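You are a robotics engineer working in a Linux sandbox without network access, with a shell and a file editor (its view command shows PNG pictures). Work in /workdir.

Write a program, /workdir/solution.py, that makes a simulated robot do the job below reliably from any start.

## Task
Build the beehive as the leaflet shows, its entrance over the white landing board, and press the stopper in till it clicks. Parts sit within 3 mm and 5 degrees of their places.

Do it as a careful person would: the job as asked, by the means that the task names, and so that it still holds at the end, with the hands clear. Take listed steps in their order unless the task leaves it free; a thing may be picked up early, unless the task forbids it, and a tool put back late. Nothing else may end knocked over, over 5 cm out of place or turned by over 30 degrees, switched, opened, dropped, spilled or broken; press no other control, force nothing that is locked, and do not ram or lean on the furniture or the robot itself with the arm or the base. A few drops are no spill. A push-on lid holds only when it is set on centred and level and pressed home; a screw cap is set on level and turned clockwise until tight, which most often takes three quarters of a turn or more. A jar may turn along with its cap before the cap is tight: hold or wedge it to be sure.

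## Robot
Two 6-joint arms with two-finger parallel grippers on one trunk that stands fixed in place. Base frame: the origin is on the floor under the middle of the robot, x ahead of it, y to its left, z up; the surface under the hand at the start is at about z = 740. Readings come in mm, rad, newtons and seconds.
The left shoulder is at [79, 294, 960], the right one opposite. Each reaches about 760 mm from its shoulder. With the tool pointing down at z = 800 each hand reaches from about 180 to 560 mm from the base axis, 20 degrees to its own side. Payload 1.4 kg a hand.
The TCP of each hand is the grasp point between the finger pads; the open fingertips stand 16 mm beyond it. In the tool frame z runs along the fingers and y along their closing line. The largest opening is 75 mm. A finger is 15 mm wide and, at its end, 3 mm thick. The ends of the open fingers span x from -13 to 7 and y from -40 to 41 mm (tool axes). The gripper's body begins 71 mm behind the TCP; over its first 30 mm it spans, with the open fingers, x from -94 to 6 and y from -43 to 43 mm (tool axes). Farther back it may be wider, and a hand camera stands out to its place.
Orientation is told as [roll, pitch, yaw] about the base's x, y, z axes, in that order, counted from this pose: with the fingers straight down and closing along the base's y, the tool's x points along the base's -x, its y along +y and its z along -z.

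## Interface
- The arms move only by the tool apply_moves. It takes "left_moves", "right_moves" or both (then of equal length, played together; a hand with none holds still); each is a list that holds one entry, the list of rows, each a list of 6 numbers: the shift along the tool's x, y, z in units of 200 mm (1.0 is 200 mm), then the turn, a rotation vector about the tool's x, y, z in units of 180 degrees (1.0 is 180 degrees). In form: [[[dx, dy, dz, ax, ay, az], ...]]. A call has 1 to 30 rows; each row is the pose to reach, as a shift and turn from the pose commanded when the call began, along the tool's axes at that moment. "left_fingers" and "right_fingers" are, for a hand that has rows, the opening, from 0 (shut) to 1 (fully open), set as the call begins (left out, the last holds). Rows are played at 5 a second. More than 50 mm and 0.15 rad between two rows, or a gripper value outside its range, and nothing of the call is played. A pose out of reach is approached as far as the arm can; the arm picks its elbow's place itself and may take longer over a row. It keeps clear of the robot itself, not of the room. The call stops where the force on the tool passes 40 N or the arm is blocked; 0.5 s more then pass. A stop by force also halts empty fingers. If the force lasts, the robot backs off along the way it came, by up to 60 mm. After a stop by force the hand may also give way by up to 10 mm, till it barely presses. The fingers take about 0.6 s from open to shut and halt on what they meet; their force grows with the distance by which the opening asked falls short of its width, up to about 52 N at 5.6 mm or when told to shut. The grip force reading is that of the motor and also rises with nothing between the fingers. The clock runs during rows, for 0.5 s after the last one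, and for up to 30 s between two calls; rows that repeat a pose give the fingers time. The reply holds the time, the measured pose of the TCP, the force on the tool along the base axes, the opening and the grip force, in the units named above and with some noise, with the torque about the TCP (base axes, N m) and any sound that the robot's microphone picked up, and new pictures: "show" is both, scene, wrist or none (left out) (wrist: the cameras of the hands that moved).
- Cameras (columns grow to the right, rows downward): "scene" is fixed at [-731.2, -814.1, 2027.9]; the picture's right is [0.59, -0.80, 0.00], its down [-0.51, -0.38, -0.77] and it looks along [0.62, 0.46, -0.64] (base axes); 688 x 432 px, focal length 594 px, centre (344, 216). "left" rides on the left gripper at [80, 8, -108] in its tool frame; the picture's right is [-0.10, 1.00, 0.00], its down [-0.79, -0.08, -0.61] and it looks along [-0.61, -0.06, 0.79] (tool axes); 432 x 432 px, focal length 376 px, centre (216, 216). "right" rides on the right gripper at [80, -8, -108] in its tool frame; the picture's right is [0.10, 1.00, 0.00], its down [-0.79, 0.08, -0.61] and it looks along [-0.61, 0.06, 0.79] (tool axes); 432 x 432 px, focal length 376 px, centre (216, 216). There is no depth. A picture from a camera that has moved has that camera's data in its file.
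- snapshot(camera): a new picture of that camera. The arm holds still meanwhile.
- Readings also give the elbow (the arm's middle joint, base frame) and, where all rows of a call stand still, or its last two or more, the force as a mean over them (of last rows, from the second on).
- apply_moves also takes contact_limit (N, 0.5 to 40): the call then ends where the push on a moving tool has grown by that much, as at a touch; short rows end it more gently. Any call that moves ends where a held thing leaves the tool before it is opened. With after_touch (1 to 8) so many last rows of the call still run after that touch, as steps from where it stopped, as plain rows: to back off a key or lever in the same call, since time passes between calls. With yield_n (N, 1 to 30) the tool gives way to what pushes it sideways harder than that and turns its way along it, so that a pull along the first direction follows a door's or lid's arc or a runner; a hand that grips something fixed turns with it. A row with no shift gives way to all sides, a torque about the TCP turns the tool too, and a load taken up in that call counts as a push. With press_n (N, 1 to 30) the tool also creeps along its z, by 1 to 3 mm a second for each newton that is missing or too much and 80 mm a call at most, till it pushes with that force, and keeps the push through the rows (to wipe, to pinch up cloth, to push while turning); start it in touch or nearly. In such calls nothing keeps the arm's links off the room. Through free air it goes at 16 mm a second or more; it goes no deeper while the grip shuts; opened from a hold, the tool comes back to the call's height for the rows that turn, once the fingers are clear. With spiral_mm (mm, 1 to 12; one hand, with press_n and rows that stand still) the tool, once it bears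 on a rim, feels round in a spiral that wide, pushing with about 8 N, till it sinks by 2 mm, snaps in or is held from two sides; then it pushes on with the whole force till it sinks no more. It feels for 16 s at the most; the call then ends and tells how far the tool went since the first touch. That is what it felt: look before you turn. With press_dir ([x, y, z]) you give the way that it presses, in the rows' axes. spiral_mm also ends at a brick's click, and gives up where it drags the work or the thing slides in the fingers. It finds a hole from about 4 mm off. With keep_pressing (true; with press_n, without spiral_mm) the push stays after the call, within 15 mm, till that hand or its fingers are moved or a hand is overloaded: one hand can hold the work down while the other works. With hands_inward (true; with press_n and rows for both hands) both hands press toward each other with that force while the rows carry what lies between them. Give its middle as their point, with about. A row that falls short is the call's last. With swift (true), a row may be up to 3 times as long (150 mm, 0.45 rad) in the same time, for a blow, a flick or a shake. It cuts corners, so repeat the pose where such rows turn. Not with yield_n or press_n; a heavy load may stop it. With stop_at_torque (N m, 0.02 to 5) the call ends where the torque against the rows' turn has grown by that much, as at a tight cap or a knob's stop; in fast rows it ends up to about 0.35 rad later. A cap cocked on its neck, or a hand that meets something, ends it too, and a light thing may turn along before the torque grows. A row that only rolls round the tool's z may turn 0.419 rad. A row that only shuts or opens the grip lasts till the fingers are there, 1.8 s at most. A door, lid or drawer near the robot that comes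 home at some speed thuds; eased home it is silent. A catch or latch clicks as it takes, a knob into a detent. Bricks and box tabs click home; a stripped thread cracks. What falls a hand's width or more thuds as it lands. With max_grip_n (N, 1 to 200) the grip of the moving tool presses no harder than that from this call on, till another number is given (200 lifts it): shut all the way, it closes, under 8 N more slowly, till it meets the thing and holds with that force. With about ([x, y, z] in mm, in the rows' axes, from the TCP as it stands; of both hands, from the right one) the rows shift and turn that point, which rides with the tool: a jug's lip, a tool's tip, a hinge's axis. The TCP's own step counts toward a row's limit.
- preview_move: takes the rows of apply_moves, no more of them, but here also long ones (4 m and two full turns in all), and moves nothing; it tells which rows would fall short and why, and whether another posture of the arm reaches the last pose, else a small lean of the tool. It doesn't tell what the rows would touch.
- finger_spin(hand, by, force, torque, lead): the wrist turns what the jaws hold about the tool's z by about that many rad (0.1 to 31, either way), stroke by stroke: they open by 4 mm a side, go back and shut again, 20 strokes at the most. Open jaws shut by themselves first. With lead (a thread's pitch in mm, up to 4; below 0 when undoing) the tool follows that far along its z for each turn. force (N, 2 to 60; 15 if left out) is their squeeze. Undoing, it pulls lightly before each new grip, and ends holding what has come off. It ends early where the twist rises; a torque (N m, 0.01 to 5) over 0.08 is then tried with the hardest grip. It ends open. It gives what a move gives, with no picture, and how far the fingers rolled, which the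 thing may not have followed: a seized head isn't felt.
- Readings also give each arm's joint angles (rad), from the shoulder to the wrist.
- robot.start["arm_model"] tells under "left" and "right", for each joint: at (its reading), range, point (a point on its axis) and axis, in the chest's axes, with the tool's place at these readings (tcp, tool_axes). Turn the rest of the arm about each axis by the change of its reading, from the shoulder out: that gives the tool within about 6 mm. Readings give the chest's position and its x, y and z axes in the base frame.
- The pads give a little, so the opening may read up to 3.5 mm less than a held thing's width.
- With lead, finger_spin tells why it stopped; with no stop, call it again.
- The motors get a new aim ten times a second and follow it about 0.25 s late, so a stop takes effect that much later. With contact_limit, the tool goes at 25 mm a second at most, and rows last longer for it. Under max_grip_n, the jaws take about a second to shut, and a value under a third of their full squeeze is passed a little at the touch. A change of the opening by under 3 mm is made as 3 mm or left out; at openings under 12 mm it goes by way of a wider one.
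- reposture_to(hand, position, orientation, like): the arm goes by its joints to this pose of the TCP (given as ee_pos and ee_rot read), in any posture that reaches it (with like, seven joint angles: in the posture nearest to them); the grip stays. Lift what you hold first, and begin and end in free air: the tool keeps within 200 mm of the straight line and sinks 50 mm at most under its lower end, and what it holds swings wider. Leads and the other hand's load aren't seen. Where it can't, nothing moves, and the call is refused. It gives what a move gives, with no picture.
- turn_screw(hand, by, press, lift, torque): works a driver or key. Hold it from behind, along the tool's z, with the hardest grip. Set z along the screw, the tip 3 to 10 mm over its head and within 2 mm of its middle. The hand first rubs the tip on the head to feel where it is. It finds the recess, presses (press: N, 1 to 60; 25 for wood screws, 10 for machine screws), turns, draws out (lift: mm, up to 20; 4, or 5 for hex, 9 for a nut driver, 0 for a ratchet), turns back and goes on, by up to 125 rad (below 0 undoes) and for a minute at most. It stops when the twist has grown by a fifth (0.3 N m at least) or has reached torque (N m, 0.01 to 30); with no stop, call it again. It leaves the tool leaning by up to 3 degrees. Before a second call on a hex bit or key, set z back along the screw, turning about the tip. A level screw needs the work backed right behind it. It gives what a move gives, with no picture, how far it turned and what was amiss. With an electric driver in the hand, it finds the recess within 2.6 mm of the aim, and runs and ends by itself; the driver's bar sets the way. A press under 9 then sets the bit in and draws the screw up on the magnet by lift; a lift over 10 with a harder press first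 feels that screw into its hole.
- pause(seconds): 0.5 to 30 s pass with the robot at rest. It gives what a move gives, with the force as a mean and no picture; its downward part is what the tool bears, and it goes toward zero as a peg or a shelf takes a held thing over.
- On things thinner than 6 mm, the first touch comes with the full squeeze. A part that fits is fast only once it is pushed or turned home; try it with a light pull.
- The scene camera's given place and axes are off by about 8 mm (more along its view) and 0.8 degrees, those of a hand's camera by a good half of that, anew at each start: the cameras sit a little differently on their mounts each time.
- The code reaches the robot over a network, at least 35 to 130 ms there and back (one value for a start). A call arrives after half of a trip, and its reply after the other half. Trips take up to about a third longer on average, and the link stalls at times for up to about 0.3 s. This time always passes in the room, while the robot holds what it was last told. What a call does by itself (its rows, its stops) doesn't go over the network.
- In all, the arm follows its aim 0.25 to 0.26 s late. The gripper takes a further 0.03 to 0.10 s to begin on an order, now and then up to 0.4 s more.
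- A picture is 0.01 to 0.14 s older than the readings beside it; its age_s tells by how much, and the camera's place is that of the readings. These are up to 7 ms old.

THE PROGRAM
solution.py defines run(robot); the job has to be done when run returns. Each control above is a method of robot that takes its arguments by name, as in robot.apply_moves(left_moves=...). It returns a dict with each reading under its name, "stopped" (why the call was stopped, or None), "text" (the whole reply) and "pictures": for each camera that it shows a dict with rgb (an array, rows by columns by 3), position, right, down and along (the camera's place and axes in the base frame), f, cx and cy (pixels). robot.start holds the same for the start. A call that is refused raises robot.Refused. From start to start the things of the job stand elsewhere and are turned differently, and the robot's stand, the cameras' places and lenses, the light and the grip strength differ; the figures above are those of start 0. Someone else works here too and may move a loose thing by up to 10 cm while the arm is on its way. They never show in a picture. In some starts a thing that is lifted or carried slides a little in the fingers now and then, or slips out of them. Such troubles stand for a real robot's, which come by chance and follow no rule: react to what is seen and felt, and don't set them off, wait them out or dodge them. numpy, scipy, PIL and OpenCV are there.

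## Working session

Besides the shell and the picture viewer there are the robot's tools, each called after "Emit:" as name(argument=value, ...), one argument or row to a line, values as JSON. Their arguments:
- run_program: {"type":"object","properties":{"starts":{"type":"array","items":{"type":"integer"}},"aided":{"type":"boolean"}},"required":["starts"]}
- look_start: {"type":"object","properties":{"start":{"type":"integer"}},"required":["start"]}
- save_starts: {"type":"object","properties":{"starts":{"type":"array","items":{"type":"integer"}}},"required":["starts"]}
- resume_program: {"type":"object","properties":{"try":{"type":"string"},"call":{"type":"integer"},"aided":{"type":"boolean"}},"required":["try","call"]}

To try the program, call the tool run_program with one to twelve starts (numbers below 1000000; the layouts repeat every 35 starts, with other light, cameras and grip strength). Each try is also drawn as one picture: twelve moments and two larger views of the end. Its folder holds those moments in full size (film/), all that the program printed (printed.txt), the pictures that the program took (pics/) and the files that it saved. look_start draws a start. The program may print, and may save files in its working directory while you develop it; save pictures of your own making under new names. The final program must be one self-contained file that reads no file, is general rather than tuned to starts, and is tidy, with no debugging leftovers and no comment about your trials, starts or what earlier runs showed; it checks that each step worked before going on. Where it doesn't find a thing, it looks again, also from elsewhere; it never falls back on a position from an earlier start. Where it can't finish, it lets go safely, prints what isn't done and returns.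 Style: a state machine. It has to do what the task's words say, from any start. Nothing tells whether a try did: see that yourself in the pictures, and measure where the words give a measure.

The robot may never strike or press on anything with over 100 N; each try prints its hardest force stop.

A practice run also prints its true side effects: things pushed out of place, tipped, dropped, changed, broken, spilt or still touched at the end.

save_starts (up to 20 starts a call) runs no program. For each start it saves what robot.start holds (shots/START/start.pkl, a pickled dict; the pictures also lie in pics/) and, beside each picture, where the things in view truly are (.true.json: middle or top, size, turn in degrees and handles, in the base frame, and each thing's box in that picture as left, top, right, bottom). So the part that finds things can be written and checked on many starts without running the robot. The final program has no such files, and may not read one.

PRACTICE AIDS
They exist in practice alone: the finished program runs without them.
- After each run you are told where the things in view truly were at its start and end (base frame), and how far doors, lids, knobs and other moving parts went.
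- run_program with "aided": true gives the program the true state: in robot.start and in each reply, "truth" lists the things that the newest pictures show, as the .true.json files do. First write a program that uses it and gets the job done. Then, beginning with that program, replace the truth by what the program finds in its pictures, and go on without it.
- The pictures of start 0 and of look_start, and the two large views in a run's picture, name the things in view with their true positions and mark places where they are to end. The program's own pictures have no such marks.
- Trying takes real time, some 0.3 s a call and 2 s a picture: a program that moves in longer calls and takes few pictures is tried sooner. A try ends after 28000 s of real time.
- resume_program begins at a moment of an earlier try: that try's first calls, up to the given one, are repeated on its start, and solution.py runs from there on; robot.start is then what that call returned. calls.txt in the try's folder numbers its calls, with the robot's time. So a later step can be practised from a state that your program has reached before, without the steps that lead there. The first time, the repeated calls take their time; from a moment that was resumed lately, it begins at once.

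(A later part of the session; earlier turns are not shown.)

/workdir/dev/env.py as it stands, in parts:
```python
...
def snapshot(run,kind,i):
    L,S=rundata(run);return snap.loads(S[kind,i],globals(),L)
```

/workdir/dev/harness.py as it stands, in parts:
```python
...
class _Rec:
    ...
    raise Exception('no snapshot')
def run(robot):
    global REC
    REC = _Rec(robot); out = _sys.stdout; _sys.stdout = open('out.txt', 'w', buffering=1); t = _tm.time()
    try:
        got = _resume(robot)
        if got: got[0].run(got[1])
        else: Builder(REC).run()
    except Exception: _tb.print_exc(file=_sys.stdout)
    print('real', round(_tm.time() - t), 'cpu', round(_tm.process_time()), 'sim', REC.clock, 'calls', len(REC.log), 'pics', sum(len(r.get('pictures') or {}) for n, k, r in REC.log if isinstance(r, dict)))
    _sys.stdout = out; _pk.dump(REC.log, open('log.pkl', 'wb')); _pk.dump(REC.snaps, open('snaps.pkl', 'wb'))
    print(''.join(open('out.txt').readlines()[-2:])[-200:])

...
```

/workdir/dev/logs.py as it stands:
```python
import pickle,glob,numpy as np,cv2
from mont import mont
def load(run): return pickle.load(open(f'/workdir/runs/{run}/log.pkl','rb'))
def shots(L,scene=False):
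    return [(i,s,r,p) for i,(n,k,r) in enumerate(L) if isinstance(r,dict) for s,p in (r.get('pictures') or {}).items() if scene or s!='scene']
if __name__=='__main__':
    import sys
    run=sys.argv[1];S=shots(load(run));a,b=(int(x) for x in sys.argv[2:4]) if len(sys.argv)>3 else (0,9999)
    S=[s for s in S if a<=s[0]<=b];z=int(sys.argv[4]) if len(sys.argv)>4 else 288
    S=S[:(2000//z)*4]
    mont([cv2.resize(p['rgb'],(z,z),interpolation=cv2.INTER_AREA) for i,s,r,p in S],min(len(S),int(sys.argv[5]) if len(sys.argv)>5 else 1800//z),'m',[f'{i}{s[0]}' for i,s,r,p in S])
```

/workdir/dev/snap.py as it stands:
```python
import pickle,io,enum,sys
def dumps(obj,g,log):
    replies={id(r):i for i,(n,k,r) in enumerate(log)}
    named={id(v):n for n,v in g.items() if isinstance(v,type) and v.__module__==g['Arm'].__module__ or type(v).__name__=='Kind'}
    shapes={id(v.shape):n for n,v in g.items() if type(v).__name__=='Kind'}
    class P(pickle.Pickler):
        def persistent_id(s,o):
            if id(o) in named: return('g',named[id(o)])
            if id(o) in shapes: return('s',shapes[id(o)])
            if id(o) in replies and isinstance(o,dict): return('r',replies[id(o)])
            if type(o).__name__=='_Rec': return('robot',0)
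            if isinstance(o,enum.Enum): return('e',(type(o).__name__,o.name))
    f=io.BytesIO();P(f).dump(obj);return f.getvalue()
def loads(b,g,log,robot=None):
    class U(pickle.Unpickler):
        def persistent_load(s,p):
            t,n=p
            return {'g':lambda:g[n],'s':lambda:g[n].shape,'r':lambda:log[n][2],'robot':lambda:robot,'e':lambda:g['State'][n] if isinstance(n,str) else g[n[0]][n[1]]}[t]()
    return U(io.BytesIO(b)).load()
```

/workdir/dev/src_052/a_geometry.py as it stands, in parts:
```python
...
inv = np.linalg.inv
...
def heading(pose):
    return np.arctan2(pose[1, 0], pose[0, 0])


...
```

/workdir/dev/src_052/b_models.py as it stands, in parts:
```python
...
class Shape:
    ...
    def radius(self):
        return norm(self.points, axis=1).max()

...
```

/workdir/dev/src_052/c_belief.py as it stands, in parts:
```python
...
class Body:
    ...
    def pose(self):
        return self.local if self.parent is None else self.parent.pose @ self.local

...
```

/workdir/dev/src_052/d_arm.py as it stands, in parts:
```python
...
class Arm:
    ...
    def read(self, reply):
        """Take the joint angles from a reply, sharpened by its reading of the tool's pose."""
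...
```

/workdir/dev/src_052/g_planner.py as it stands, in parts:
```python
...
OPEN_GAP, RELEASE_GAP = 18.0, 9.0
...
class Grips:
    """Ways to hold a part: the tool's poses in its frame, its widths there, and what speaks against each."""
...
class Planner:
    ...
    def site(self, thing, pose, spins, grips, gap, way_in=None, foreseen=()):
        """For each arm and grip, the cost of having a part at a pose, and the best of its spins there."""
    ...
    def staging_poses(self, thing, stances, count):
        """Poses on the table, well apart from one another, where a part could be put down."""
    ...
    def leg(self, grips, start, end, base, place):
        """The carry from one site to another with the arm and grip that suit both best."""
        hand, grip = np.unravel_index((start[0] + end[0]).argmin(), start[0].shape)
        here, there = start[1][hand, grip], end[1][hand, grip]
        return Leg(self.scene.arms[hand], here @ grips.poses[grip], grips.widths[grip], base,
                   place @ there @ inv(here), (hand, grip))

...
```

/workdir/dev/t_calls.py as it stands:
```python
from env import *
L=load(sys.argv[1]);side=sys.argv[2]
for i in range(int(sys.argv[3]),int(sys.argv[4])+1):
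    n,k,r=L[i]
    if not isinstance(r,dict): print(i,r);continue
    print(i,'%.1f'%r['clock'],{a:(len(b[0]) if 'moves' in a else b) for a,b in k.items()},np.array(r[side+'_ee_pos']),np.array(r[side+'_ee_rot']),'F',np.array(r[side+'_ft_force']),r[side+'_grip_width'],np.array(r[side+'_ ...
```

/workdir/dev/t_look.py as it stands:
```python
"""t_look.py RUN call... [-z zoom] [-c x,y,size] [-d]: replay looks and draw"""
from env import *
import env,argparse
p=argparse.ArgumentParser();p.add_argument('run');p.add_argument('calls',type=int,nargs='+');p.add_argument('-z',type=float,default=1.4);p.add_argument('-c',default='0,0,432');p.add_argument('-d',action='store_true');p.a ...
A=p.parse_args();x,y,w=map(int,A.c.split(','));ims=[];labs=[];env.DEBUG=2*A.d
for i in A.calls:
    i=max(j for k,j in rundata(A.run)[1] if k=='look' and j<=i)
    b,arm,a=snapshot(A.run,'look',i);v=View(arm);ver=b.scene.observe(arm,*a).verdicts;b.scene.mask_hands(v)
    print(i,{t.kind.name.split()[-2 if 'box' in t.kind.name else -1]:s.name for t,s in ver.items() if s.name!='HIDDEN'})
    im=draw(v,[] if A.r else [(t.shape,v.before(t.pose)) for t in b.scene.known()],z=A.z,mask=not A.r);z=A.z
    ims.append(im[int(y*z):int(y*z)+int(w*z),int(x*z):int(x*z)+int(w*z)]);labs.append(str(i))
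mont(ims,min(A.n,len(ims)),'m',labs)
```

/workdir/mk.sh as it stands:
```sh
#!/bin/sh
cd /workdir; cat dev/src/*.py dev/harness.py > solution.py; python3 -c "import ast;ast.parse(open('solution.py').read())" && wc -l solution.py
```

Emit:
run_program(
  starts=[208,181],
  aided=true,
)

```text
start 208: the program ran to its end; ended at 233 s after 94 calls; force stops 0; side effects: none; picture: runs/055_start208/film.png
truly, at the start (base frame, mm): hive floor middle [367.0, 71.0, 759.0], turned -93.0 degrees; yellow nest box middle [244.0, 272.0, 770.0], turned -102.0 degrees; entrance spout middle [333.0, -487.0, 753.0], turned -145.0 degrees; brood divider middle [242.0, -95.0, 752.0], turned 173.0 degrees; green brood box middle [463.0, 265.0, 770.0], turned -85.0 degrees; blue honey box middle [408.0, 500.0, 763.0], turned 13.0 degrees; feeder cup middle [472.0, -285.0, 753.0], turned 67.0 degrees; red hive roof middle [450.0, -147.0, 758.0], turned -12.0 degrees; vent stopper middle [282.0, -266.0, 753.0], turned -51.0 degrees; stopper holder middle [370.0, -345.0, 748.0], turned -90.0 degrees
truly, at the end (base frame, mm): hive floor middle [368.0, 71.0, 759.0], turned -93.0 degrees; yellow nest box middle [383.0, 70.0, 798.0], turned -93.0 degrees; entrance spout middle [312.0, 74.0, 791.0], turned -93.0 degrees; brood divider middle [384.0, 69.0, 822.0], turned -93.0 degrees; green brood box middle [383.0, 70.0, 848.0], turned -93.0 degrees; blue honey box middle [408.0, 500.0, 763.0], turned 13.0 degrees; feeder cup middle [472.0, -285.0, 753.0], turned 67.0 degrees; red hive roof middle [450.0, -147.0, 758.0], turned -12.0 degrees; vent stopper middle [282.0, -266.0, 753.0], turned -51.0 degrees; stopper holder middle [370.0, -345.0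, 748.0], turned -90.0 degrees; leaflet middle [681.0, 91.0, 873.0], turned -84.0 degrees
<run_path>.SystemExit_
real 498 cpu 34 sim 232.8 calls 95 pics 51

start 181: the program ran to its end; ended at 236 s after 93 calls; force stops 0; side effects: none; picture: runs/055_start181/film.png
truly, at the start (base frame, mm): hive floor middle [422.0, 96.0, 759.0], turned -90.0 degrees; yellow nest box middle [310.0, 301.0, 770.0], turned -77.0 degrees; entrance spout middle [296.0, -283.0, 753.0], turned 24.0 degrees; brood divider middle [312.0, -102.0, 752.0], turned 37.0 degrees; green brood box middle [542.0, 332.0, 770.0], turned 176.0 degrees; blue honey box middle [405.0, 589.0, 763.0], turned 7.0 degrees; feeder cup middle [359.0, -254.0, 753.0], turned -71.0 degrees; feeder cup middle [539.0, -227.0, 753.0], turned 141.0 degrees; red hive roof middle [543.0, -100.0, 758.0], turned -92.0 degrees; stopper holder middle [470.0, -295.0, 748.0], turned -90.0 degrees
truly, at the end (base frame, mm): hive floor middle [422.0, 96.0, 759.0], turned -90.0 degrees; yellow nest box middle [437.0, 97.0, 798.0], turned -90.0 degrees; entrance spout middle [366.0, 97.0, 791.0], turned -90.0 degrees; brood divider middle [438.0, 96.0, 822.0], turned 90.0 degrees; green brood box middle [542.0, 332.0, 770.0], turned 176.0 degrees; blue honey box middle [405.0, 589.0, 763.0], turned 7.0 degrees; feeder cup middle [359.0, -254.0, 753.0], turned -71.0 degrees; feeder cup middle [539.0, -227.0, 753.0], turned 141.0 degrees; red hive roof middle [543.0, -100.0, 758.0], turned -92.0 degrees; vent stopper middle [411.0, -406.0, 753.0], turned 122.0 degrees; leaflet middle [783.0, 162.0, 873.0], turned -87.0 degrees; stopper holder middle [470.0, -295.0, 748.0], turned -90.0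 degrees
<run_path>.SystemExit_
real 506 cpu 36 sim 236.2 calls 94 pics 52
```

Emit:
resume_program(
  try="054_start208",
  call=0,
  aided=true,
)

```text
refused: call: 1 to 292 in that try
```

```bash
cd /workdir; python3 - <<'E'
s=open('dev/harness.py').read()
s=s.replace("""def run(robot):
    global REC
    REC = _Rec(robot);""","""class _First:
    def __init__(s, robot, start): s.r = robot; s.start = start; s.Refused = robot.Refused; s.first = True
    def __getattr__(s, n):
        if s.first:
            s.first = False; return lambda **k: s.r.start
        return getattr(s.r, n)
def run(robot):
    global REC
    first = open('/workdir/dev/first.txt').read().split()
    if first and robot.start['clock']: robot = _First(robot, _pk.load(open('/workdir/runs/' + first[0] + '/log.pkl', 'rb'))[0][2])
    REC = _Rec(robot);""")
open('dev/harness.py','w').write(s)
E
echo 055_start208 > dev/first.txt; ./mk.sh; head -22 runs/054_start208/calls.txt | tr '\n' '|'; echo;  head -22 runs/055_start208/calls.txt | tr '\n' '|'; cmp runs/054_start208/pics/000_left.png runs/055_start208/pics/000_left.png;  cat runs/054_start208/pics/000_left.json; cat runs/055_start208/pics/000_left.json | head -c 600
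```

```text
2494 solution.py
1 1.6 s apply_moves|2 2.4 s apply_moves|3 4.0 s apply_moves|4 5.6 s apply_moves|5 7.4 s apply_moves|6 9.1 s apply_moves|7 10.9 s apply_moves|8 12.2 s apply_moves|9 15.1 s apply_moves|10 15.8 s apply_moves|11 17.4 s apply_moves|12 18.7 s apply_moves|13 20.5 s apply_moves|14 22.1 s apply_moves|15 24.1 s apply_moves|16 25.7 s apply_moves|17 48.1 s apply_moves|18 50.4 s apply_moves|19 53.3 s apply_moves|20 54.0 s apply_moves|21 58.9 s apply_moves|22 64.0 s apply_moves|
1 1.6 s apply_moves|2 2.4 s apply_moves|3 4.0 s apply_moves|4 5.6 s apply_moves|5 7.4 s apply_moves|6 9.1 s apply_moves|7 10.8 s apply_moves|8 12.2 s apply_moves|9 15.1 s apply_moves|10 15.8 s apply_moves|11 17.4 s apply_moves|12 18.7 s apply_moves|13 20.5 s apply_moves|14 22.1 s apply_moves|15 24.2 s apply_moves|16 25.6 s apply_moves|17 46.9 s apply_moves|18 49.1 s apply_moves|19 52.0 s apply_moves|20 52.8 s apply_moves|21 57.6 s apply_moves|22 62.4 s apply_moves|{"position": [212.1, 425.7, 1069.2], "right": [0.0906, 0.9957, 0.0165], "down": [0.7918, -0.082, 0.6053], "along": [0.6042, -0.0417, -0.7957], "f": 376.1, "cx": 216.0, "cy": 216.0, "age_s": 0.022}{"position": [212.1, 425.7, 1069.2], "right": [0.0906, 0.9957, 0.0165], "down": [0.7918, -0.082, 0.6053], "along": [0.6042, -0.0417, -0.7957], "f": 376.1, "cx": 216.0, "cy": 216.0, "age_s": 0.022}
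```

Emit:
resume_program(
  try="054_start208",
  call=1,
  aided=true,
)

```text
start 208: the program ran to its end; ended at 217 s after 84 calls; force stops 1, the hardest at 40 N; side effects: none; picture: runs/056_start208/film.png
truly, at the start (base frame, mm): hive floor middle [367.0, 71.0, 759.0], turned -93.0 degrees; yellow nest box middle [244.0, 272.0, 770.0], turned -102.0 degrees; entrance spout middle [333.0, -487.0, 753.0], turned -145.0 degrees; brood divider middle [242.0, -95.0, 752.0], turned 173.0 degrees; green brood box middle [463.0, 265.0, 770.0], turned -85.0 degrees; blue honey box middle [408.0, 500.0, 763.0], turned 13.0 degrees; feeder cup middle [472.0, -285.0, 753.0], turned 67.0 degrees; red hive roof middle [450.0, -147.0, 758.0], turned -12.0 degrees; vent stopper middle [282.0, -266.0, 753.0], turned -51.0 degrees; stopper holder middle [370.0, -345.0, 748.0], turned -90.0 degrees
truly, at the end (base frame, mm): hive floor middle [435.0, 44.0, 759.0], turned -93.0 degrees; yellow nest box middle [307.0, -144.0, 783.0], turned -2.0 degrees; entrance spout middle [333.0, -487.0, 753.0], turned -145.0 degrees; brood divider middle [232.0, -94.0, 752.0], turned 177.0 degrees; green brood box middle [463.0, 265.0, 770.0], turned -85.0 degrees; blue honey box middle [408.0, 500.0, 763.0], turned 13.0 degrees; feeder cup middle [472.0, -285.0, 753.0], turned 67.0 degrees; red hive roof middle [451.0, -147.0, 758.0], turned -12.0 degrees; vent stopper middle [282.0, -266.0, 753.0], turned -51.0 degrees; stopper holder middle [370.0, -345.0, 748.0], turned -90.0 degrees; leaflet middle [681.0, 91.0, 873.0], turned -84.0 degrees
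<run_path>.SystemExit_
real 494 cpu 42 sim 217.0 calls 86 pics 46
```

```bash
cd /workdir; cut -c1-220 runs/056_start208/out.txt | head -150
```

```text
SURVEY #0 t=0 
   ELSEWHERE call 6 feeder cup [194.0, -185.0, 753.0] -87.0 0 was [[472.0, -285.0, 753.0]]
CHOOSE #16 t=25 
CLEAR #16 t=25 
CHOOSE #16 t=25 
CLEAR #16 t=25 
CHOOSE #16 t=25 
CLEAR #16 t=25 
CHOOSE #16 t=25 
CLEAR #16 t=25 
CHOOSE #16 t=25 
EXAMINE #16 t=25 
CHOOSE #17 t=44 
EXAMINE #17 t=44 
   ELSEWHERE call 18 hive floor [435.0, 44.0, 759.0] -93.0 0 was [[367.0, 71.0, 759.0]]
CHOOSE #18 t=46 
EXAMINE #18 t=46 
CHOOSE #21 t=54 
  plan cost 3.3 left tilt 0 hold 0 to seat
APPROACH #21 t=54 yellow nest box
  seen SEEN [ 0.   0.1  0.  -0.  -0.   0. ]
  seen SEEN [ 0.1  0.2  0.  -0.  -0.  -0. ]
GRASP #28 t=72 
  off grip SEEN [-0.3  1.5 -0.5 -0.3 -0.1 -0.1]
  in hand SEEN 19.7 [ 0.1 -0.1 -0.1  0.3  0.1  0.1]
CARRY #31 t=76 
  tight path -5.1 room 6.9 True
  carried True [  0. 100.  15.] SEEN ['A'] [ 0.  0. -0. -0. -0. -0.]
PARK #32 t=79 
CARRY #32 t=79 
  tight path -5.8 room -75.9 True
PARK #34 t=88 
CARRY #34 t=88 
PARK #36 t=91 
CARRY #36 t=91 
PARK #38 t=94 
CARRY #38 t=94 
PARK #40 t=98 
CARRY #40 t=98 
PARK #42 t=101 
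CARRY #42 t=101 
PARK #44 t=104 
CARRY #44 t=104 
PARK #46 t=108 
CARRY #46 t=108 
ALIGN #49 t=114 
  align  S None [-226.3  244.8   23.7   -1.   -11.8   -2.5] +- [2.  2.1 1. ] 
INSERT #51 t=119 
   ELSEWHERE call 54 brood divider [232.0, -95.0, 752.0] 177.0 0 was [[242.0, -95.0, 752.0]]
   NOTE call 54 stopped in row 14 (left hand): the force on the tool passed its limit at 40 N (the readings are from after the stop); 
RELEASE #54 t=138 
CHOOSE #57 t=144 
FIND #57 t=144 
  tight path -6.2 room -1.8 True
   ELSEWHERE call 58 yellow nest box [307.0, -144.0, 783.0] -2.0 6 was [[309.0, -154.0, 783.0]]
CHOOSE #60 t=155 
EXAMINE #60 t=155 
CHOOSE #61 t=160 
  plan cost 7.2 right tilt 0 hold 2 to [ 555. -400.]
APPROACH #61 t=160 yellow nest box
  seen AMISS [ 0.6  0.2 -0.  -0.   0.   0. ]
  seen AMISS [ 0.7  0.5 -0.  -0.   0.   0. ]
FIND #66 t=171 
CHOOSE #85 t=217 
Traceback (most recent call last):
  File "solution.py", line 2406, in run
    else: Builder(REC).run()
          ~~~~~~~~~~~~~~~~^^
  File "solution.py", line 1820, in run
    DEBUG and TRACE(self, state)
              ~~~~~^^^^^^^^^^^^^
  File "solution.py", line 2430, in TRACE
    if stop and state.name == stop[0] and len(REC.log) > int(stop[1]): raise SystemExit_()
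                                                                       ^^^^^^^^^^^^^^^^^^^
<run_path>.SystemExit_
real 494 cpu 42 sim 217.0 calls 86 pics 46
```

```bash
cd /workdir/dev; python3 t_calls.py 056_start208 left 29 58 | cut -c1-200; python3 t_look.py 056_start208 17 18 21 32 -z 1.2 -n 4 -d 2>&1 | tail -60
```

```text
29 73.5 {'show': 'none', 'left_fingers': 0.0, 'left_moves': 5} [303.5 260.5 781.2] [-0.02  0.   -1.78] F [ 0.6  0.  -0.1] 19.7 [ 0.34  0.27  0.    2.42  0.47  1.57 -1.44] None
30 74.7 {'show': 'none', 'left_moves': 3} [309.7 261.1 784. ] [-0.01  0.   -1.77] F [-4.6 -0.5 -1.7] 19.7 [ 0.33  0.28  0.    2.39  0.49  1.57 -1.45] None
31 76.3 {'show': 'wrist', 'left_moves': 5} [311.  261.  819.4] [-0.02  0.   -1.78] F [ 0.3  0.9 -5.7] 19.7 [ 0.33  0.17  0.    2.33  0.66  1.57 -1.45] None
32 79.2 {'show': 'wrist', 'left_moves': 7} [442.4 167.8 873.3] [-0.01 -0.   -1.63] F [-8.6  5.2 -4.1] 19.7 [ 0.43  0.63  0.    1.42  1.1   1.56 -1.2 ] None
33 86.2 {'show': 'none', 'left_moves': 25} [324.1 -86.  808.4] [ 0.05  0.15 -0.02] F [-5.7  8.9 16.7] 20.1 [0.87 1.33 0.   0.43 1.53 1.49 0.84] None
34 88.0 {'show': 'none', 'left_moves': 5} [325.6 -85.3 807.9] [ 0.04  0.16 -0.03] F [-5.8  8.  16.2] 20.1 [0.87 1.32 0.   0.43 1.52 1.49 0.83] None
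35 89.7 {'show': 'none', 'left_moves': 5} [325.9 -85.7 807.9] [ 0.04  0.16 -0.03] F [-6.3  7.7 17.8] 20.1 [0.87 1.34 0.   0.4  1.54 1.48 0.83] None
36 91.3 {'show': 'none', 'left_moves': 5} [324.8 -87.4 807.4] [ 0.03  0.17 -0.03] F [-6.9  9.7 15.7] 20.1 [0.87 1.33 0.   0.41 1.53 1.47 0.83] None
37 92.9 {'show': 'none', 'left_moves': 5} [324.7 -87.9 807.4] [ 0.03  0.17 -0.03] F [-4.8  6.4 15.8] 20.1 [0.87 1.33 0.   0.42 1.53 1.47 0.83] None
38 94.5 {'show': 'none', 'left_moves': 5} [324.6 -88.3 807.2] [ 0.03  0.16 -0.03] F [ 0.6  0.3 15.9] 20.1 [0.87 1.33 0.   0.43 1.52 1.48 0.83] None
39 96.1 {'show': 'none', 'left_moves': 5} [324.2 -88.6 807.2] [ 0.04  0.16 -0.03] F [-4.1  7.5 15.2] 20.1 [0.87 1.34 0.   0.41 1.53 1.48 0.83] None
40 97.7 {'show': 'none', 'left_moves': 5} [324.6 -89.3 806.7] [ 0.03  0.16 -0.03] F [-3.3  5.4 16.2] 20.1 [0.87 1.33 0.   0.42 1.52 1.47 0.83] None
41 99.3 {'show': 'none', 'left_moves': 5} [325.2 -88.8 807.1] [ 0.03  0.17 -0.03] F [-3.1  4.6 15.4] 20.1 [0.87 1.36 0.   0.36 1.55 1.46 0.83] None
42 100.9 {'show': 'none', 'left_moves': 5} [324.9 -90.1 806.8] [ 0.02  0.17 -0.03] F [ 1.6 -0.1 16.8] 20.1 [0.87 1.35 0.   0.38 1.54 1.46 0.83] None
43 102.5 {'show': 'none', 'left_moves': 5} [324.3 -90.4 805.9] [ 0.02  0.17 -0.03] F [-5.4  7.7 16.1] 20.1 [0.87 1.33 0.   0.42 1.51 1.45 0.83] None
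44 104.2 {'show': 'none', 'left_moves': 5} [324.1 -91.  805.8] [ 0.02  0.16 -0.04] F [ 1.4  0.7 16. ] 20.1 [0.87 1.32 0.   0.46 1.49 1.46 0.83] None
45 106.0 {'show': 'none', 'left_moves': 6} [324.9 -91.1 806.3] [ 0.02  0.16 -0.04] F [ 0.8  0.1 15.3] 20.1 [0.87 1.34 0.   0.41 1.52 1.47 0.83] None
46 107.6 {'show': 'none', 'left_moves': 5} [325.4 -90.5 805.6] [ 0.02  0.17 -0.03] F [-6.7  6.7 15.8] 20.1 [0.87 1.33 0.   0.44 1.5  1.46 0.83] None
47 109.4 {'show': 'none', 'left_moves': 6} [325.5 -90.5 805.5] [ 0.01  0.17 -0.03] F [-6.3  7.2 15.1] 20.1 [0.86 1.33 0.   0.44 1.5  1.45 0.83] None
48 111.2 {'show': 'none', 'left_moves': 6} [325.8 -91.6 805.9] [ 0.01  0.17 -0.03] F [ 1.5 -1.8 15.9] 20.1 [0.87 1.33 0.   0.43 1.5  1.46 0.83] None
49 114.0 {'show': 'none', 'left_moves': 11} [324.2 -91.5 805.3] [ 0.02  0.16 -0.04] F [-5.9  6.9 16.2] 20.1 [0.87 1.33 0.   0.43 1.51 1.46 0.83] None
50 116.2 {'show': 'none', 'left_moves': 8} [324.  -93.8 804.3] [ 0.01  0.17 -0.04] F [-1.6  3.  22.6] 20.1 [0.87 1.34 0.   0.41 1.51 1.45 0.83] None
51 118.6 {'show': 'wrist', 'left_moves': 9} [324.7 -93.2 803.8] [ 0.    0.16 -0.04] F [-6.7  8.5 18.6] 20.1 [0.87 1.32 0.   0.46 1.48 1.45 0.82] None
52 128.6 {'show': 'none', 'left_moves': 28} [322.5 -93.6 807.1] [-0.03  0.21 -0.05] F [-3.9  4.2 11.2] 19.7 [0.86 1.31 0.   0.47 1.48 1.4  0.8 ] None
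53 134.8 {'show': 'none', 'left_moves': 28} [322.3 -94.7 808.7] [-0.07  0.25 -0.04] F [ 2.6 -0.5 16.9] 19.7 [0.84 1.32 0.   0.46 1.48 1.35 0.79] None
54 138.1 {'show': 'none', 'left_moves': 28} [309.  -92.7 800.3] [-0.07  0.33 -0.05] F [ 4.1 -4.   3.2] 19.7 [0.84 1.36 0.   0.45 1.52 1.29 0.78] stopped in row 14 (left hand): the force on the tool pa
55 139.5 {'show': 'none', 'left_moves': 4} [309.8 -92.  800.7] [-0.07  0.33 -0.04] F [ 4.3 -4.2  1.8] 19.7 [0.84 1.36 0.   0.45 1.51 1.29 0.78] None
56 141.7 {'show': 'none', 'left_fingers': 0.38666666666666666, 'left_moves': 5} [309.8 -91.3 800.8] [-0.07  0.33 -0.04] F [-1.3 -0.3  0. ] 28.9 [0.84 1.36 0.   0.45 1.52 1.29 0.78] None
57 143.5 {'show': 'wrist', 'left_moves': 6} [309.  -88.6 799.9] [-0.07  0.34 -0.04] F [-6.4  5.  -0.1] 28.9 [0.83 1.34 0.   0.49 1.5  1.28 0.77] None
58 150.2 {'show': 'none', 'left_moves': 26} [214.  521.4 989.6] [ 0.01 -0.01  0.2 ] F [4.1 4.2 2.6] 28.9 [-0.86  0.11  0.    1.67  1.35  1.58 -0.66] None
view left [281.  75. 853.]
   track hive floor blur 3.9 share 0.83 q 0.85 n 153 11
   votes hive floor [ 4.14 -5.41  1.14 -5.12]
17 {'floor': 'SEEN'}
view left [219. 262. 891.]
   track yellow nest box blur 2.2 share 0.90 q 0.85 n 321 3
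   votes yellow nest box [ 2.   -2.12  1.08 -1.83]
18 {'nest': 'SEEN'}
view right [286. 202. 866.]
   track yellow nest box blur 4.3 share 0.92 q 0.83 n 325 5
   votes yellow nest box [ 4.92 -2.61  2.19 -0.91]
21 {'nest': 'SEEN'}
view left [442. 167. 873.]
   held yellow nest box q 0.88 n 80 1 [ 0.07  0.05 -0.28 -0.31 -0.17 -0.07]
   track green brood box blur 2.9 share 0.05 q 0.94 n 17 2
   votes green brood box [ 2.51 -2.61  2.51 -2.61]
   track hive floor blur 1.1 share 0.44 q 0.12 n 81 7
32 {'nest': 'SEEN', 'brood': 'SEEN', 'floor': 'AMISS'}
```

```bash
cd /workdir/dev; cat t_plan.py; cat src/a_geometry.py | sed -n 60,181p; sed -n 200,258p src/b_models.py
```

```text
from env import *
import env,time,io,contextlib
env.DEBUG=1
class R: pass
L=load('011_start1');r=R();r.start=L[0][2]
for s in map(int,sys.argv[1:]):
    sc=Scene(r);pl=Planner(sc);truth={}
    for f in glob.glob(f'/workdir/shots/{s}/pics/*.true.json'):
        j=json.load(open(f));j=j if isinstance(j,list) else j['things']
        for t in j:
            l=truth.setdefault(t['name'],[])
            if not any(norm(np.subtract(t['centre'],u['centre']))<3 for u in l): l.append(t)
    for th in sc.things:
        l=truth.get({'honey jar':'sealed honey jar'}.get(th.kind.name,th.kind.name))
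        if not l: continue
        t=l.pop();th.known=True
        if th is sc.leaflet: th.local=shift(np.r_[t['centre'][:2],740])@turn(Z,rad(t['yaw']))@shift([0,-88,0])@turn(X,-LEAFLET_LEAN)
        else: th.local=shift(np.r_[t['centre'][:2],740])@turn(Z,rad(t['yaw']))@shift([0,{'hive floor':15}.get(t['name'],0),0])
    sc.footprints=np.vstack([carry(t.pose,t.shape.points) for t in sc.things if t.known and t is not sc.leaflet]); pre=[]
    for th in [t for t in sc.things if t.kind in LATE_HEIGHTS and t.known][::-1]:
        lg=pl.clearing(th)
        if lg: th.local=lg.place; pre.append('clear %s>%d,%d'%(th.kind.name[-3:],*lg.place[:2,3]))
    seated=[sc.floor];out=[];t0=time.process_time()
    for kind,base,place in ASSEMBLY:
        base=next(t for t in seated if t.kind is base);ps=[t for t in sc.things if t.kind is kind and t.known and t not in seated]
        if not ps: continue
        p=ps[0];txt=kind.name.split()[-1 if 'box' not in kind.name else 0][:3]+':'
        for leg_i in range(4):
            f=io.StringIO()
            with contextlib.redirect_stdout(f): leg=pl.first_leg(p,base,shift(place),[])
            if leg is None:
                txt+='TOW';break
            cost=float(f.getvalue().split()[2]);ch=leg.choice
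            txt+='%s%s%.0f'%(leg.arm.side[0].upper(),'*'*int(leg.width>30),np.degrees(TILTS[ch[1]%len(TILTS)]))+('(%.0f)'%cost if leg_i==0 and cost-3*(2-bool(leg.base))>3 else '');p.local=leg.goal();txt+='' if leg.base else '>%d,%d '%tuple(p.local[:2,3])
            if leg.base: break
        p.local=base.pose@shift(place);seated.append(p);out.append(txt)
    print(s,'edge %d'%sc.footprints[:,0].min(),' '.join(pre+out),'%.0fs'%(time.process_time()-t0))


def carry(pose, points):
    """Points moved by poses."""
    return points @ np.swapaxes(pose[..., :3, :3], -1, -2) + pose[..., None, :3, 3]


def adjoint(pose):
    """Takes small steps in a pose's own axes to steps in the base frame."""
    axes, place = pose[:3, :3], pose[:3, 3]
    return np.block([[axes, np.cross(place, axes.T).T], [np.zeros((3, 3)), axes]])


def unit(vectors):
    return vectors / (norm(vectors, axis=-1, keepdims=True) + 1e-12)


def heading(pose):
    return np.arctan2(pose[1, 0], pose[0, 0])


def lean(pose):
    return np.arccos(np.clip(pose[2, 2], -1, 1))


def in_work_area(points):
    return np.all((points[..., :2] > WORK_AREA[0]) & (points[..., :2] < WORK_AREA[1]), axis=-1)


def cuboid(low, high):
    return np.array(list(itertools.product(*zip(low, high))), float)


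# ---------------------------------------------------------------- kinematics

DOWN = turn(Y, np.pi)
JOINT_AXES = (Z, Y, Y, Y, X, Z)
LINKS = np.array([[20, 0, 0], [0, 0, 264], [245, 0, 60], [0, 0, -74], [0, 0, 0], [-44, 0, -166.3]])
LINK_MASSES = ((1, 1.5, (0, 0, 132)), (2, 1.0, (125, 0, 55)), (3, 0.45, (0, 0, -55)),
               (4, 0.4, (0, 0, 0)), (5, 0.7, (-5, 0, -80)))
UPPER_ARM, FOREARM = norm(LINKS[1]), norm(LINKS[2])
ELBOW_STRAIGHT = np.arctan2(60, 245) - np.pi / 2
JOINT_LOW = np.array([-2.0, -1.2, -1.12, -3.1, -1.53, -2.05])
JOINT_HIGH = np.array([2.0, 2.05, 1.48, -0.04, 1.53, 2.05])


def tool_pose(place, bearing, tilt):
    """The tool with its fingers tilted from straight down toward a bearing."""
    return shift(place) @ turn(Z, bearing) @ turn(Y, -tilt) @ DOWN


def chain(root, joints):
    """The frames of the six joints and, last, of the tool."""
    pose, frames = root, []
    for j, axis in enumerate(JOINT_AXES):
        frames.append(pose @ turn(axis, joints[..., j]))
        pose = frames[-1] @ shift(LINKS[j])
    return frames + [pose @ DOWN]


def joint_twists(frames):
    """How each joint moves the tool, as steps in the base frame."""
    axes = np.array([frame[:3, axis] for frame, axis in zip(frames, JOINT_AXES)])
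    points = np.array([frame[:3, 3] for frame in frames[:6]])
    return np.c_[np.cross(points, axes), axes].T


def gravity_torques(joints, masses):
    """The joints' torques from masses, each given by its frame in the chain, its kg and its centre."""
    frames = chain(np.eye(4), joints)
    torques = np.zeros(joints.shape)
    for link, mass, centre in masses:
        place = frames[link] @ np.r_[centre, 1]
        for j in range(1, min(link + 1, 6)):
            lever, axis = place - frames[j][..., 3], frames[j][..., JOINT_AXES[j]]
            torques[..., j] += 9.81e-3 * mass * (lever[..., X] * axis[..., Y] - lever[..., Y] * axis[..., X])
    return torques


def to_polar(joints):
    """Joint angles as swing, the wrist's radius and height, pitch, yaw and roll."""
    polar = np.array(joints, float)
    upper, fore = joints[..., 1], joints[..., 1] + joints[..., 2] - ELBOW_STRAIGHT
    polar[..., 1] = UPPER_ARM * np.sin(upper) + FOREARM * np.sin(fore)
    polar[..., 2] = UPPER_ARM * np.cos(upper) + FOREARM * np.cos(fore)
    polar[..., 3] = joints[..., 1:4].sum(-1)
    return polar


def from_polar(polar):
    """The reverse of to_polar; out of reach, the arm comes out straight."""
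    joints = np.array(polar, float)
    span = np.hypot(polar[..., 1], polar[..., 2])
    bend = np.arccos(np.clip((span ** 2 - UPPER_ARM ** 2 - FOREARM ** 2) / (2 * UPPER_ARM * FOREARM), -1, 1))
    joints[..., 1] = (np.arctan2(polar[..., 1], polar[..., 2])
                      - np.arctan2(FOREARM * np.sin(bend), UPPER_ARM + FOREARM * np.cos(bend)))
    joints[..., 2] = bend + ELBOW_STRAIGHT
    joints[..., 3] = polar[..., 3] - joints[..., 1] - joints[..., 2]
    return joints


def solve_joints(root, tool):
    """The joint angles that put the tool at these poses."""
    flange = inv(root) @ tool @ DOWN @ shift(-LINKS[5])
    wrist = flange[..., :3, 3]
    swing = np.arctan2(wrist[..., Y], wrist[..., X])
    rest = turn(Z, -swing) @ flange
    pitch = np.arctan2(rest[..., 0, 2], rest[..., 2, 2])
    return from_polar(np.stack([
        swing,
        np.hypot(wrist[..., X], wrist[..., Y]) - LINKS[0, X] - LINKS[3, Z] * np.sin(pitch),
        wrist[..., Z] - LINKS[3, Z] * np.cos(pitch),
        pitch,
        np.arcsin(np.clip(-rest[..., 1, 2], -1, 1)),
        np.arctan2(rest[..., 1, 0], rest[..., 1, 1])], -1))


def joint_margin(joints):
    """How far the joints are from their nearest limit."""
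    return np.minimum(joints - JOINT_LOW, JOINT_HIGH - joints).min(-1)



# The leaflet's order: each part, the part that takes it, and its seat in that part's frame.
ASSEMBLY = ((NEST, FLOOR, (0, 0, 28)), (SPOUT, NEST, (0, -70, 11.7)), (DIVIDER, NEST, (0, 0, 41.5)),
            (BROOD, NEST, (0, 0, 50)), (HONEY, BROOD, (0, 0, 50)), (CUP, HONEY, (-24, 0, 5.4)),
            (CUP, HONEY, (24, 0, 5.4)), (ROOF, HONEY, (0, 0, 36)), (STOPPER, ROOF, (0, 0, 7)))

# The robot's own base plate, trunk and shoulders.
TRUNK = (Shape().box((-50, -440, 770), (163, 440, 859)).box((-60, -60, 770), (60, 60, 1500))
         .rod((70, 300, 845), 56, 185).rod((70, -300, 845), 56, 185))

# Cuts through a finger: height along the tool, front, back, thickness.
FINGER = ((16, -5, 7, 2), (-10, -27, 7, 6.3), (-32, -50, 7, 15.5), (-52, -92, 7, 23), (-61, -94, 7, 23))
CAMERA_CORNERS = ((87, -96), (101, -114), (72, -137), (58, -119))
PAD = np.array([-1.0, 0.0, 8.0])
SHUT_TIP = np.array([1.0, 0.0, 16.0])
FINGERTIP = np.array([5.0, 2.2, 14.4])


def finger_solids(opening, side):
    cuts = [np.array([(x, side * (opening / 2 + y), z) for x in (front, back) for y in (0, thick)])
            for z, front, back, thick in FINGER]
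    return [np.vstack(pair) for pair in zip(cuts, cuts[1:])]


def hand_solids(opening):
    """Convex pieces of the gripper in the tool frame: fingers, then carriers and rail."""
    half = max(opening / 2 + 23, 36)
    return (finger_solids(opening, -1) + finger_solids(opening, 1)
            + [cuboid((-94, -half, -71), (7, half, -61)), cuboid((-94, -43, -101), (7, 43, -71))])


# Balls round the gripper's motor, the camera and its stick: centre in the tool frame, radius.
HAND_BALLS = np.array([(-44, 0, -112, 36), (-44, 0, -145, 36), (80, 0, -116, 18), (45, 0, -128, 17), (10, 0, -130, 20)])
# The centres of two balls round the motor that stands out from the wrist.
WRIST_MOTOR = np.array([(45, 0, -68), (78, 0, -68)])


def arm_spheres(frames):
    """Centres and radii of balls that cover an arm from its shoulder to the back of its hand."""
    places = [frame[..., None, :3, 3] for frame in frames]
    balls = [(places[1] + np.linspace(0, 1, 6)[:, None] * (places[2] - places[1]), 48),
             (carry(frames[2], np.linspace((55, 0, 60), LINKS[2], 5)), 42), (places[4], 42),
             (carry(frames[3], WRIST_MOTOR), 40)]
    return (np.concatenate([centres for centres, _ in balls] + [carry(frames[6], HAND_BALLS[:, :3])], -2),
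            np.concatenate([np.full(centres.shape[-2], radius) for centres, radius in balls] + [HAND_BALLS[:, 3]]))


def hand_points(opening):
    """Points over the gripper in the tool frame, with the room to keep round each."""
    cuts, points = np.array(FINGER[::-1], float), []
    for z in (16, 10, 3, -4, -12, -21, -32, -46, -61):
        front, back, thick = (np.interp(z, cuts[:, 0], cuts[:, k]) for k in (1, 2, 3))
        points += [(x, side * (opening / 2 + y), z, 1 + max(-z, 0) / 12)
                   for x in np.linspace(front, back, 2 + int((back - front) / 20))
                   for y in (0, thick) for side in (-1, 1)]
    half = max(opening / 2 + 23, 43)
    points += [(x, y, z, 7) for x in np.linspace(-94, 7, 5) for y in np.linspace(-half, half, 5) for z in (-71, -98)]
    points += [(x, y, z, 4) for x, z in CAMERA_CORNERS for y in (-20, 0, 20)]
    return np.array(points)
```

```bash
cd /workdir/dev; cat > t_park.py <<'E'
from env import *
b,st=snapshot('056_start208','state',32)
print(st)
for t in b.scene.things: print(t.kind.name, t.pose[:3,3], round(np.degrees(heading(t.pose))), t.known, t.seated)
P=b.planner; part=b.part; leg=b.leg
ps=P.staging_poses(part,part.kind.rests,12)
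print(sorted({tuple(p[:2,3].round()) for p in ps}))
grips = Grips(inv(part.local)[None], np.array([leg.width]), np.zeros(1))
for place in ps:
    costs, spins = P.site(part, place, part.spins(), grips, OPEN_GAP)
    print(place[:2,3], round(np.degrees(heading(place))), costs[:,0])
print(b.scene.footprints.min(0), b.scene.footprints.max(0), part.shape.radius())
E
python3 t_park.py | head -70
```

```text
State.PARK
hive floor [382.08  70.01 739.99] -93 False True
yellow nest box [382.87 170.59 832.19] -93 True False
green brood box [462.61 264.96 740.01] -85 True False
blue honey box [408.01 501.03 739.98] 13 True False
red hive roof [ 450.71 -148.22  739.88] 168 True False
leaflet [590.94  78.86 740.  ] -84 True False
honey jar [ 727.47 -432.63  739.99] -10 True False
honey jar [ 713.53 -523.62  740.  ] 0 True False
stopper holder [ 370.42 -347.65  739.93] 0 True False
brood divider [240.38 -97.2  740.11] 173 True False
entrance spout [ 334.5  -491.62  739.99] -145 True False
feeder cup [ 472.83 -287.42  740.  ] 1 True False
feeder cup [ 193.15 -186.69  740.  ] 0 True False
vent stopper [ 281.79 -267.95  740.04] 4 True False
[(np.float64(555.0), np.float64(-400.0))]
[ 555. -400.] 0 [inf inf]
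[ 555. -400.] 30 [ inf 0.02]
[ 555. -400.] 60 [ inf 0.06]
[ 555. -400.] 90 [ inf 0.15]
[ 555. -400.] 120 [inf inf]
[ 555. -400.] 150 [inf inf]
[ 555. -400.] 180 [inf inf]
[ 555. -400.] -150 [inf inf]
[ 555. -400.] -120 [inf inf]
[ 555. -400.] -90 [inf inf]
[ 555. -400.] -60 [inf inf]
[ 555. -400.] -30 [inf inf]
[ 162.13 -552.96  739.99] [757.78 582.02 830.  ] 108.77365906436171
```

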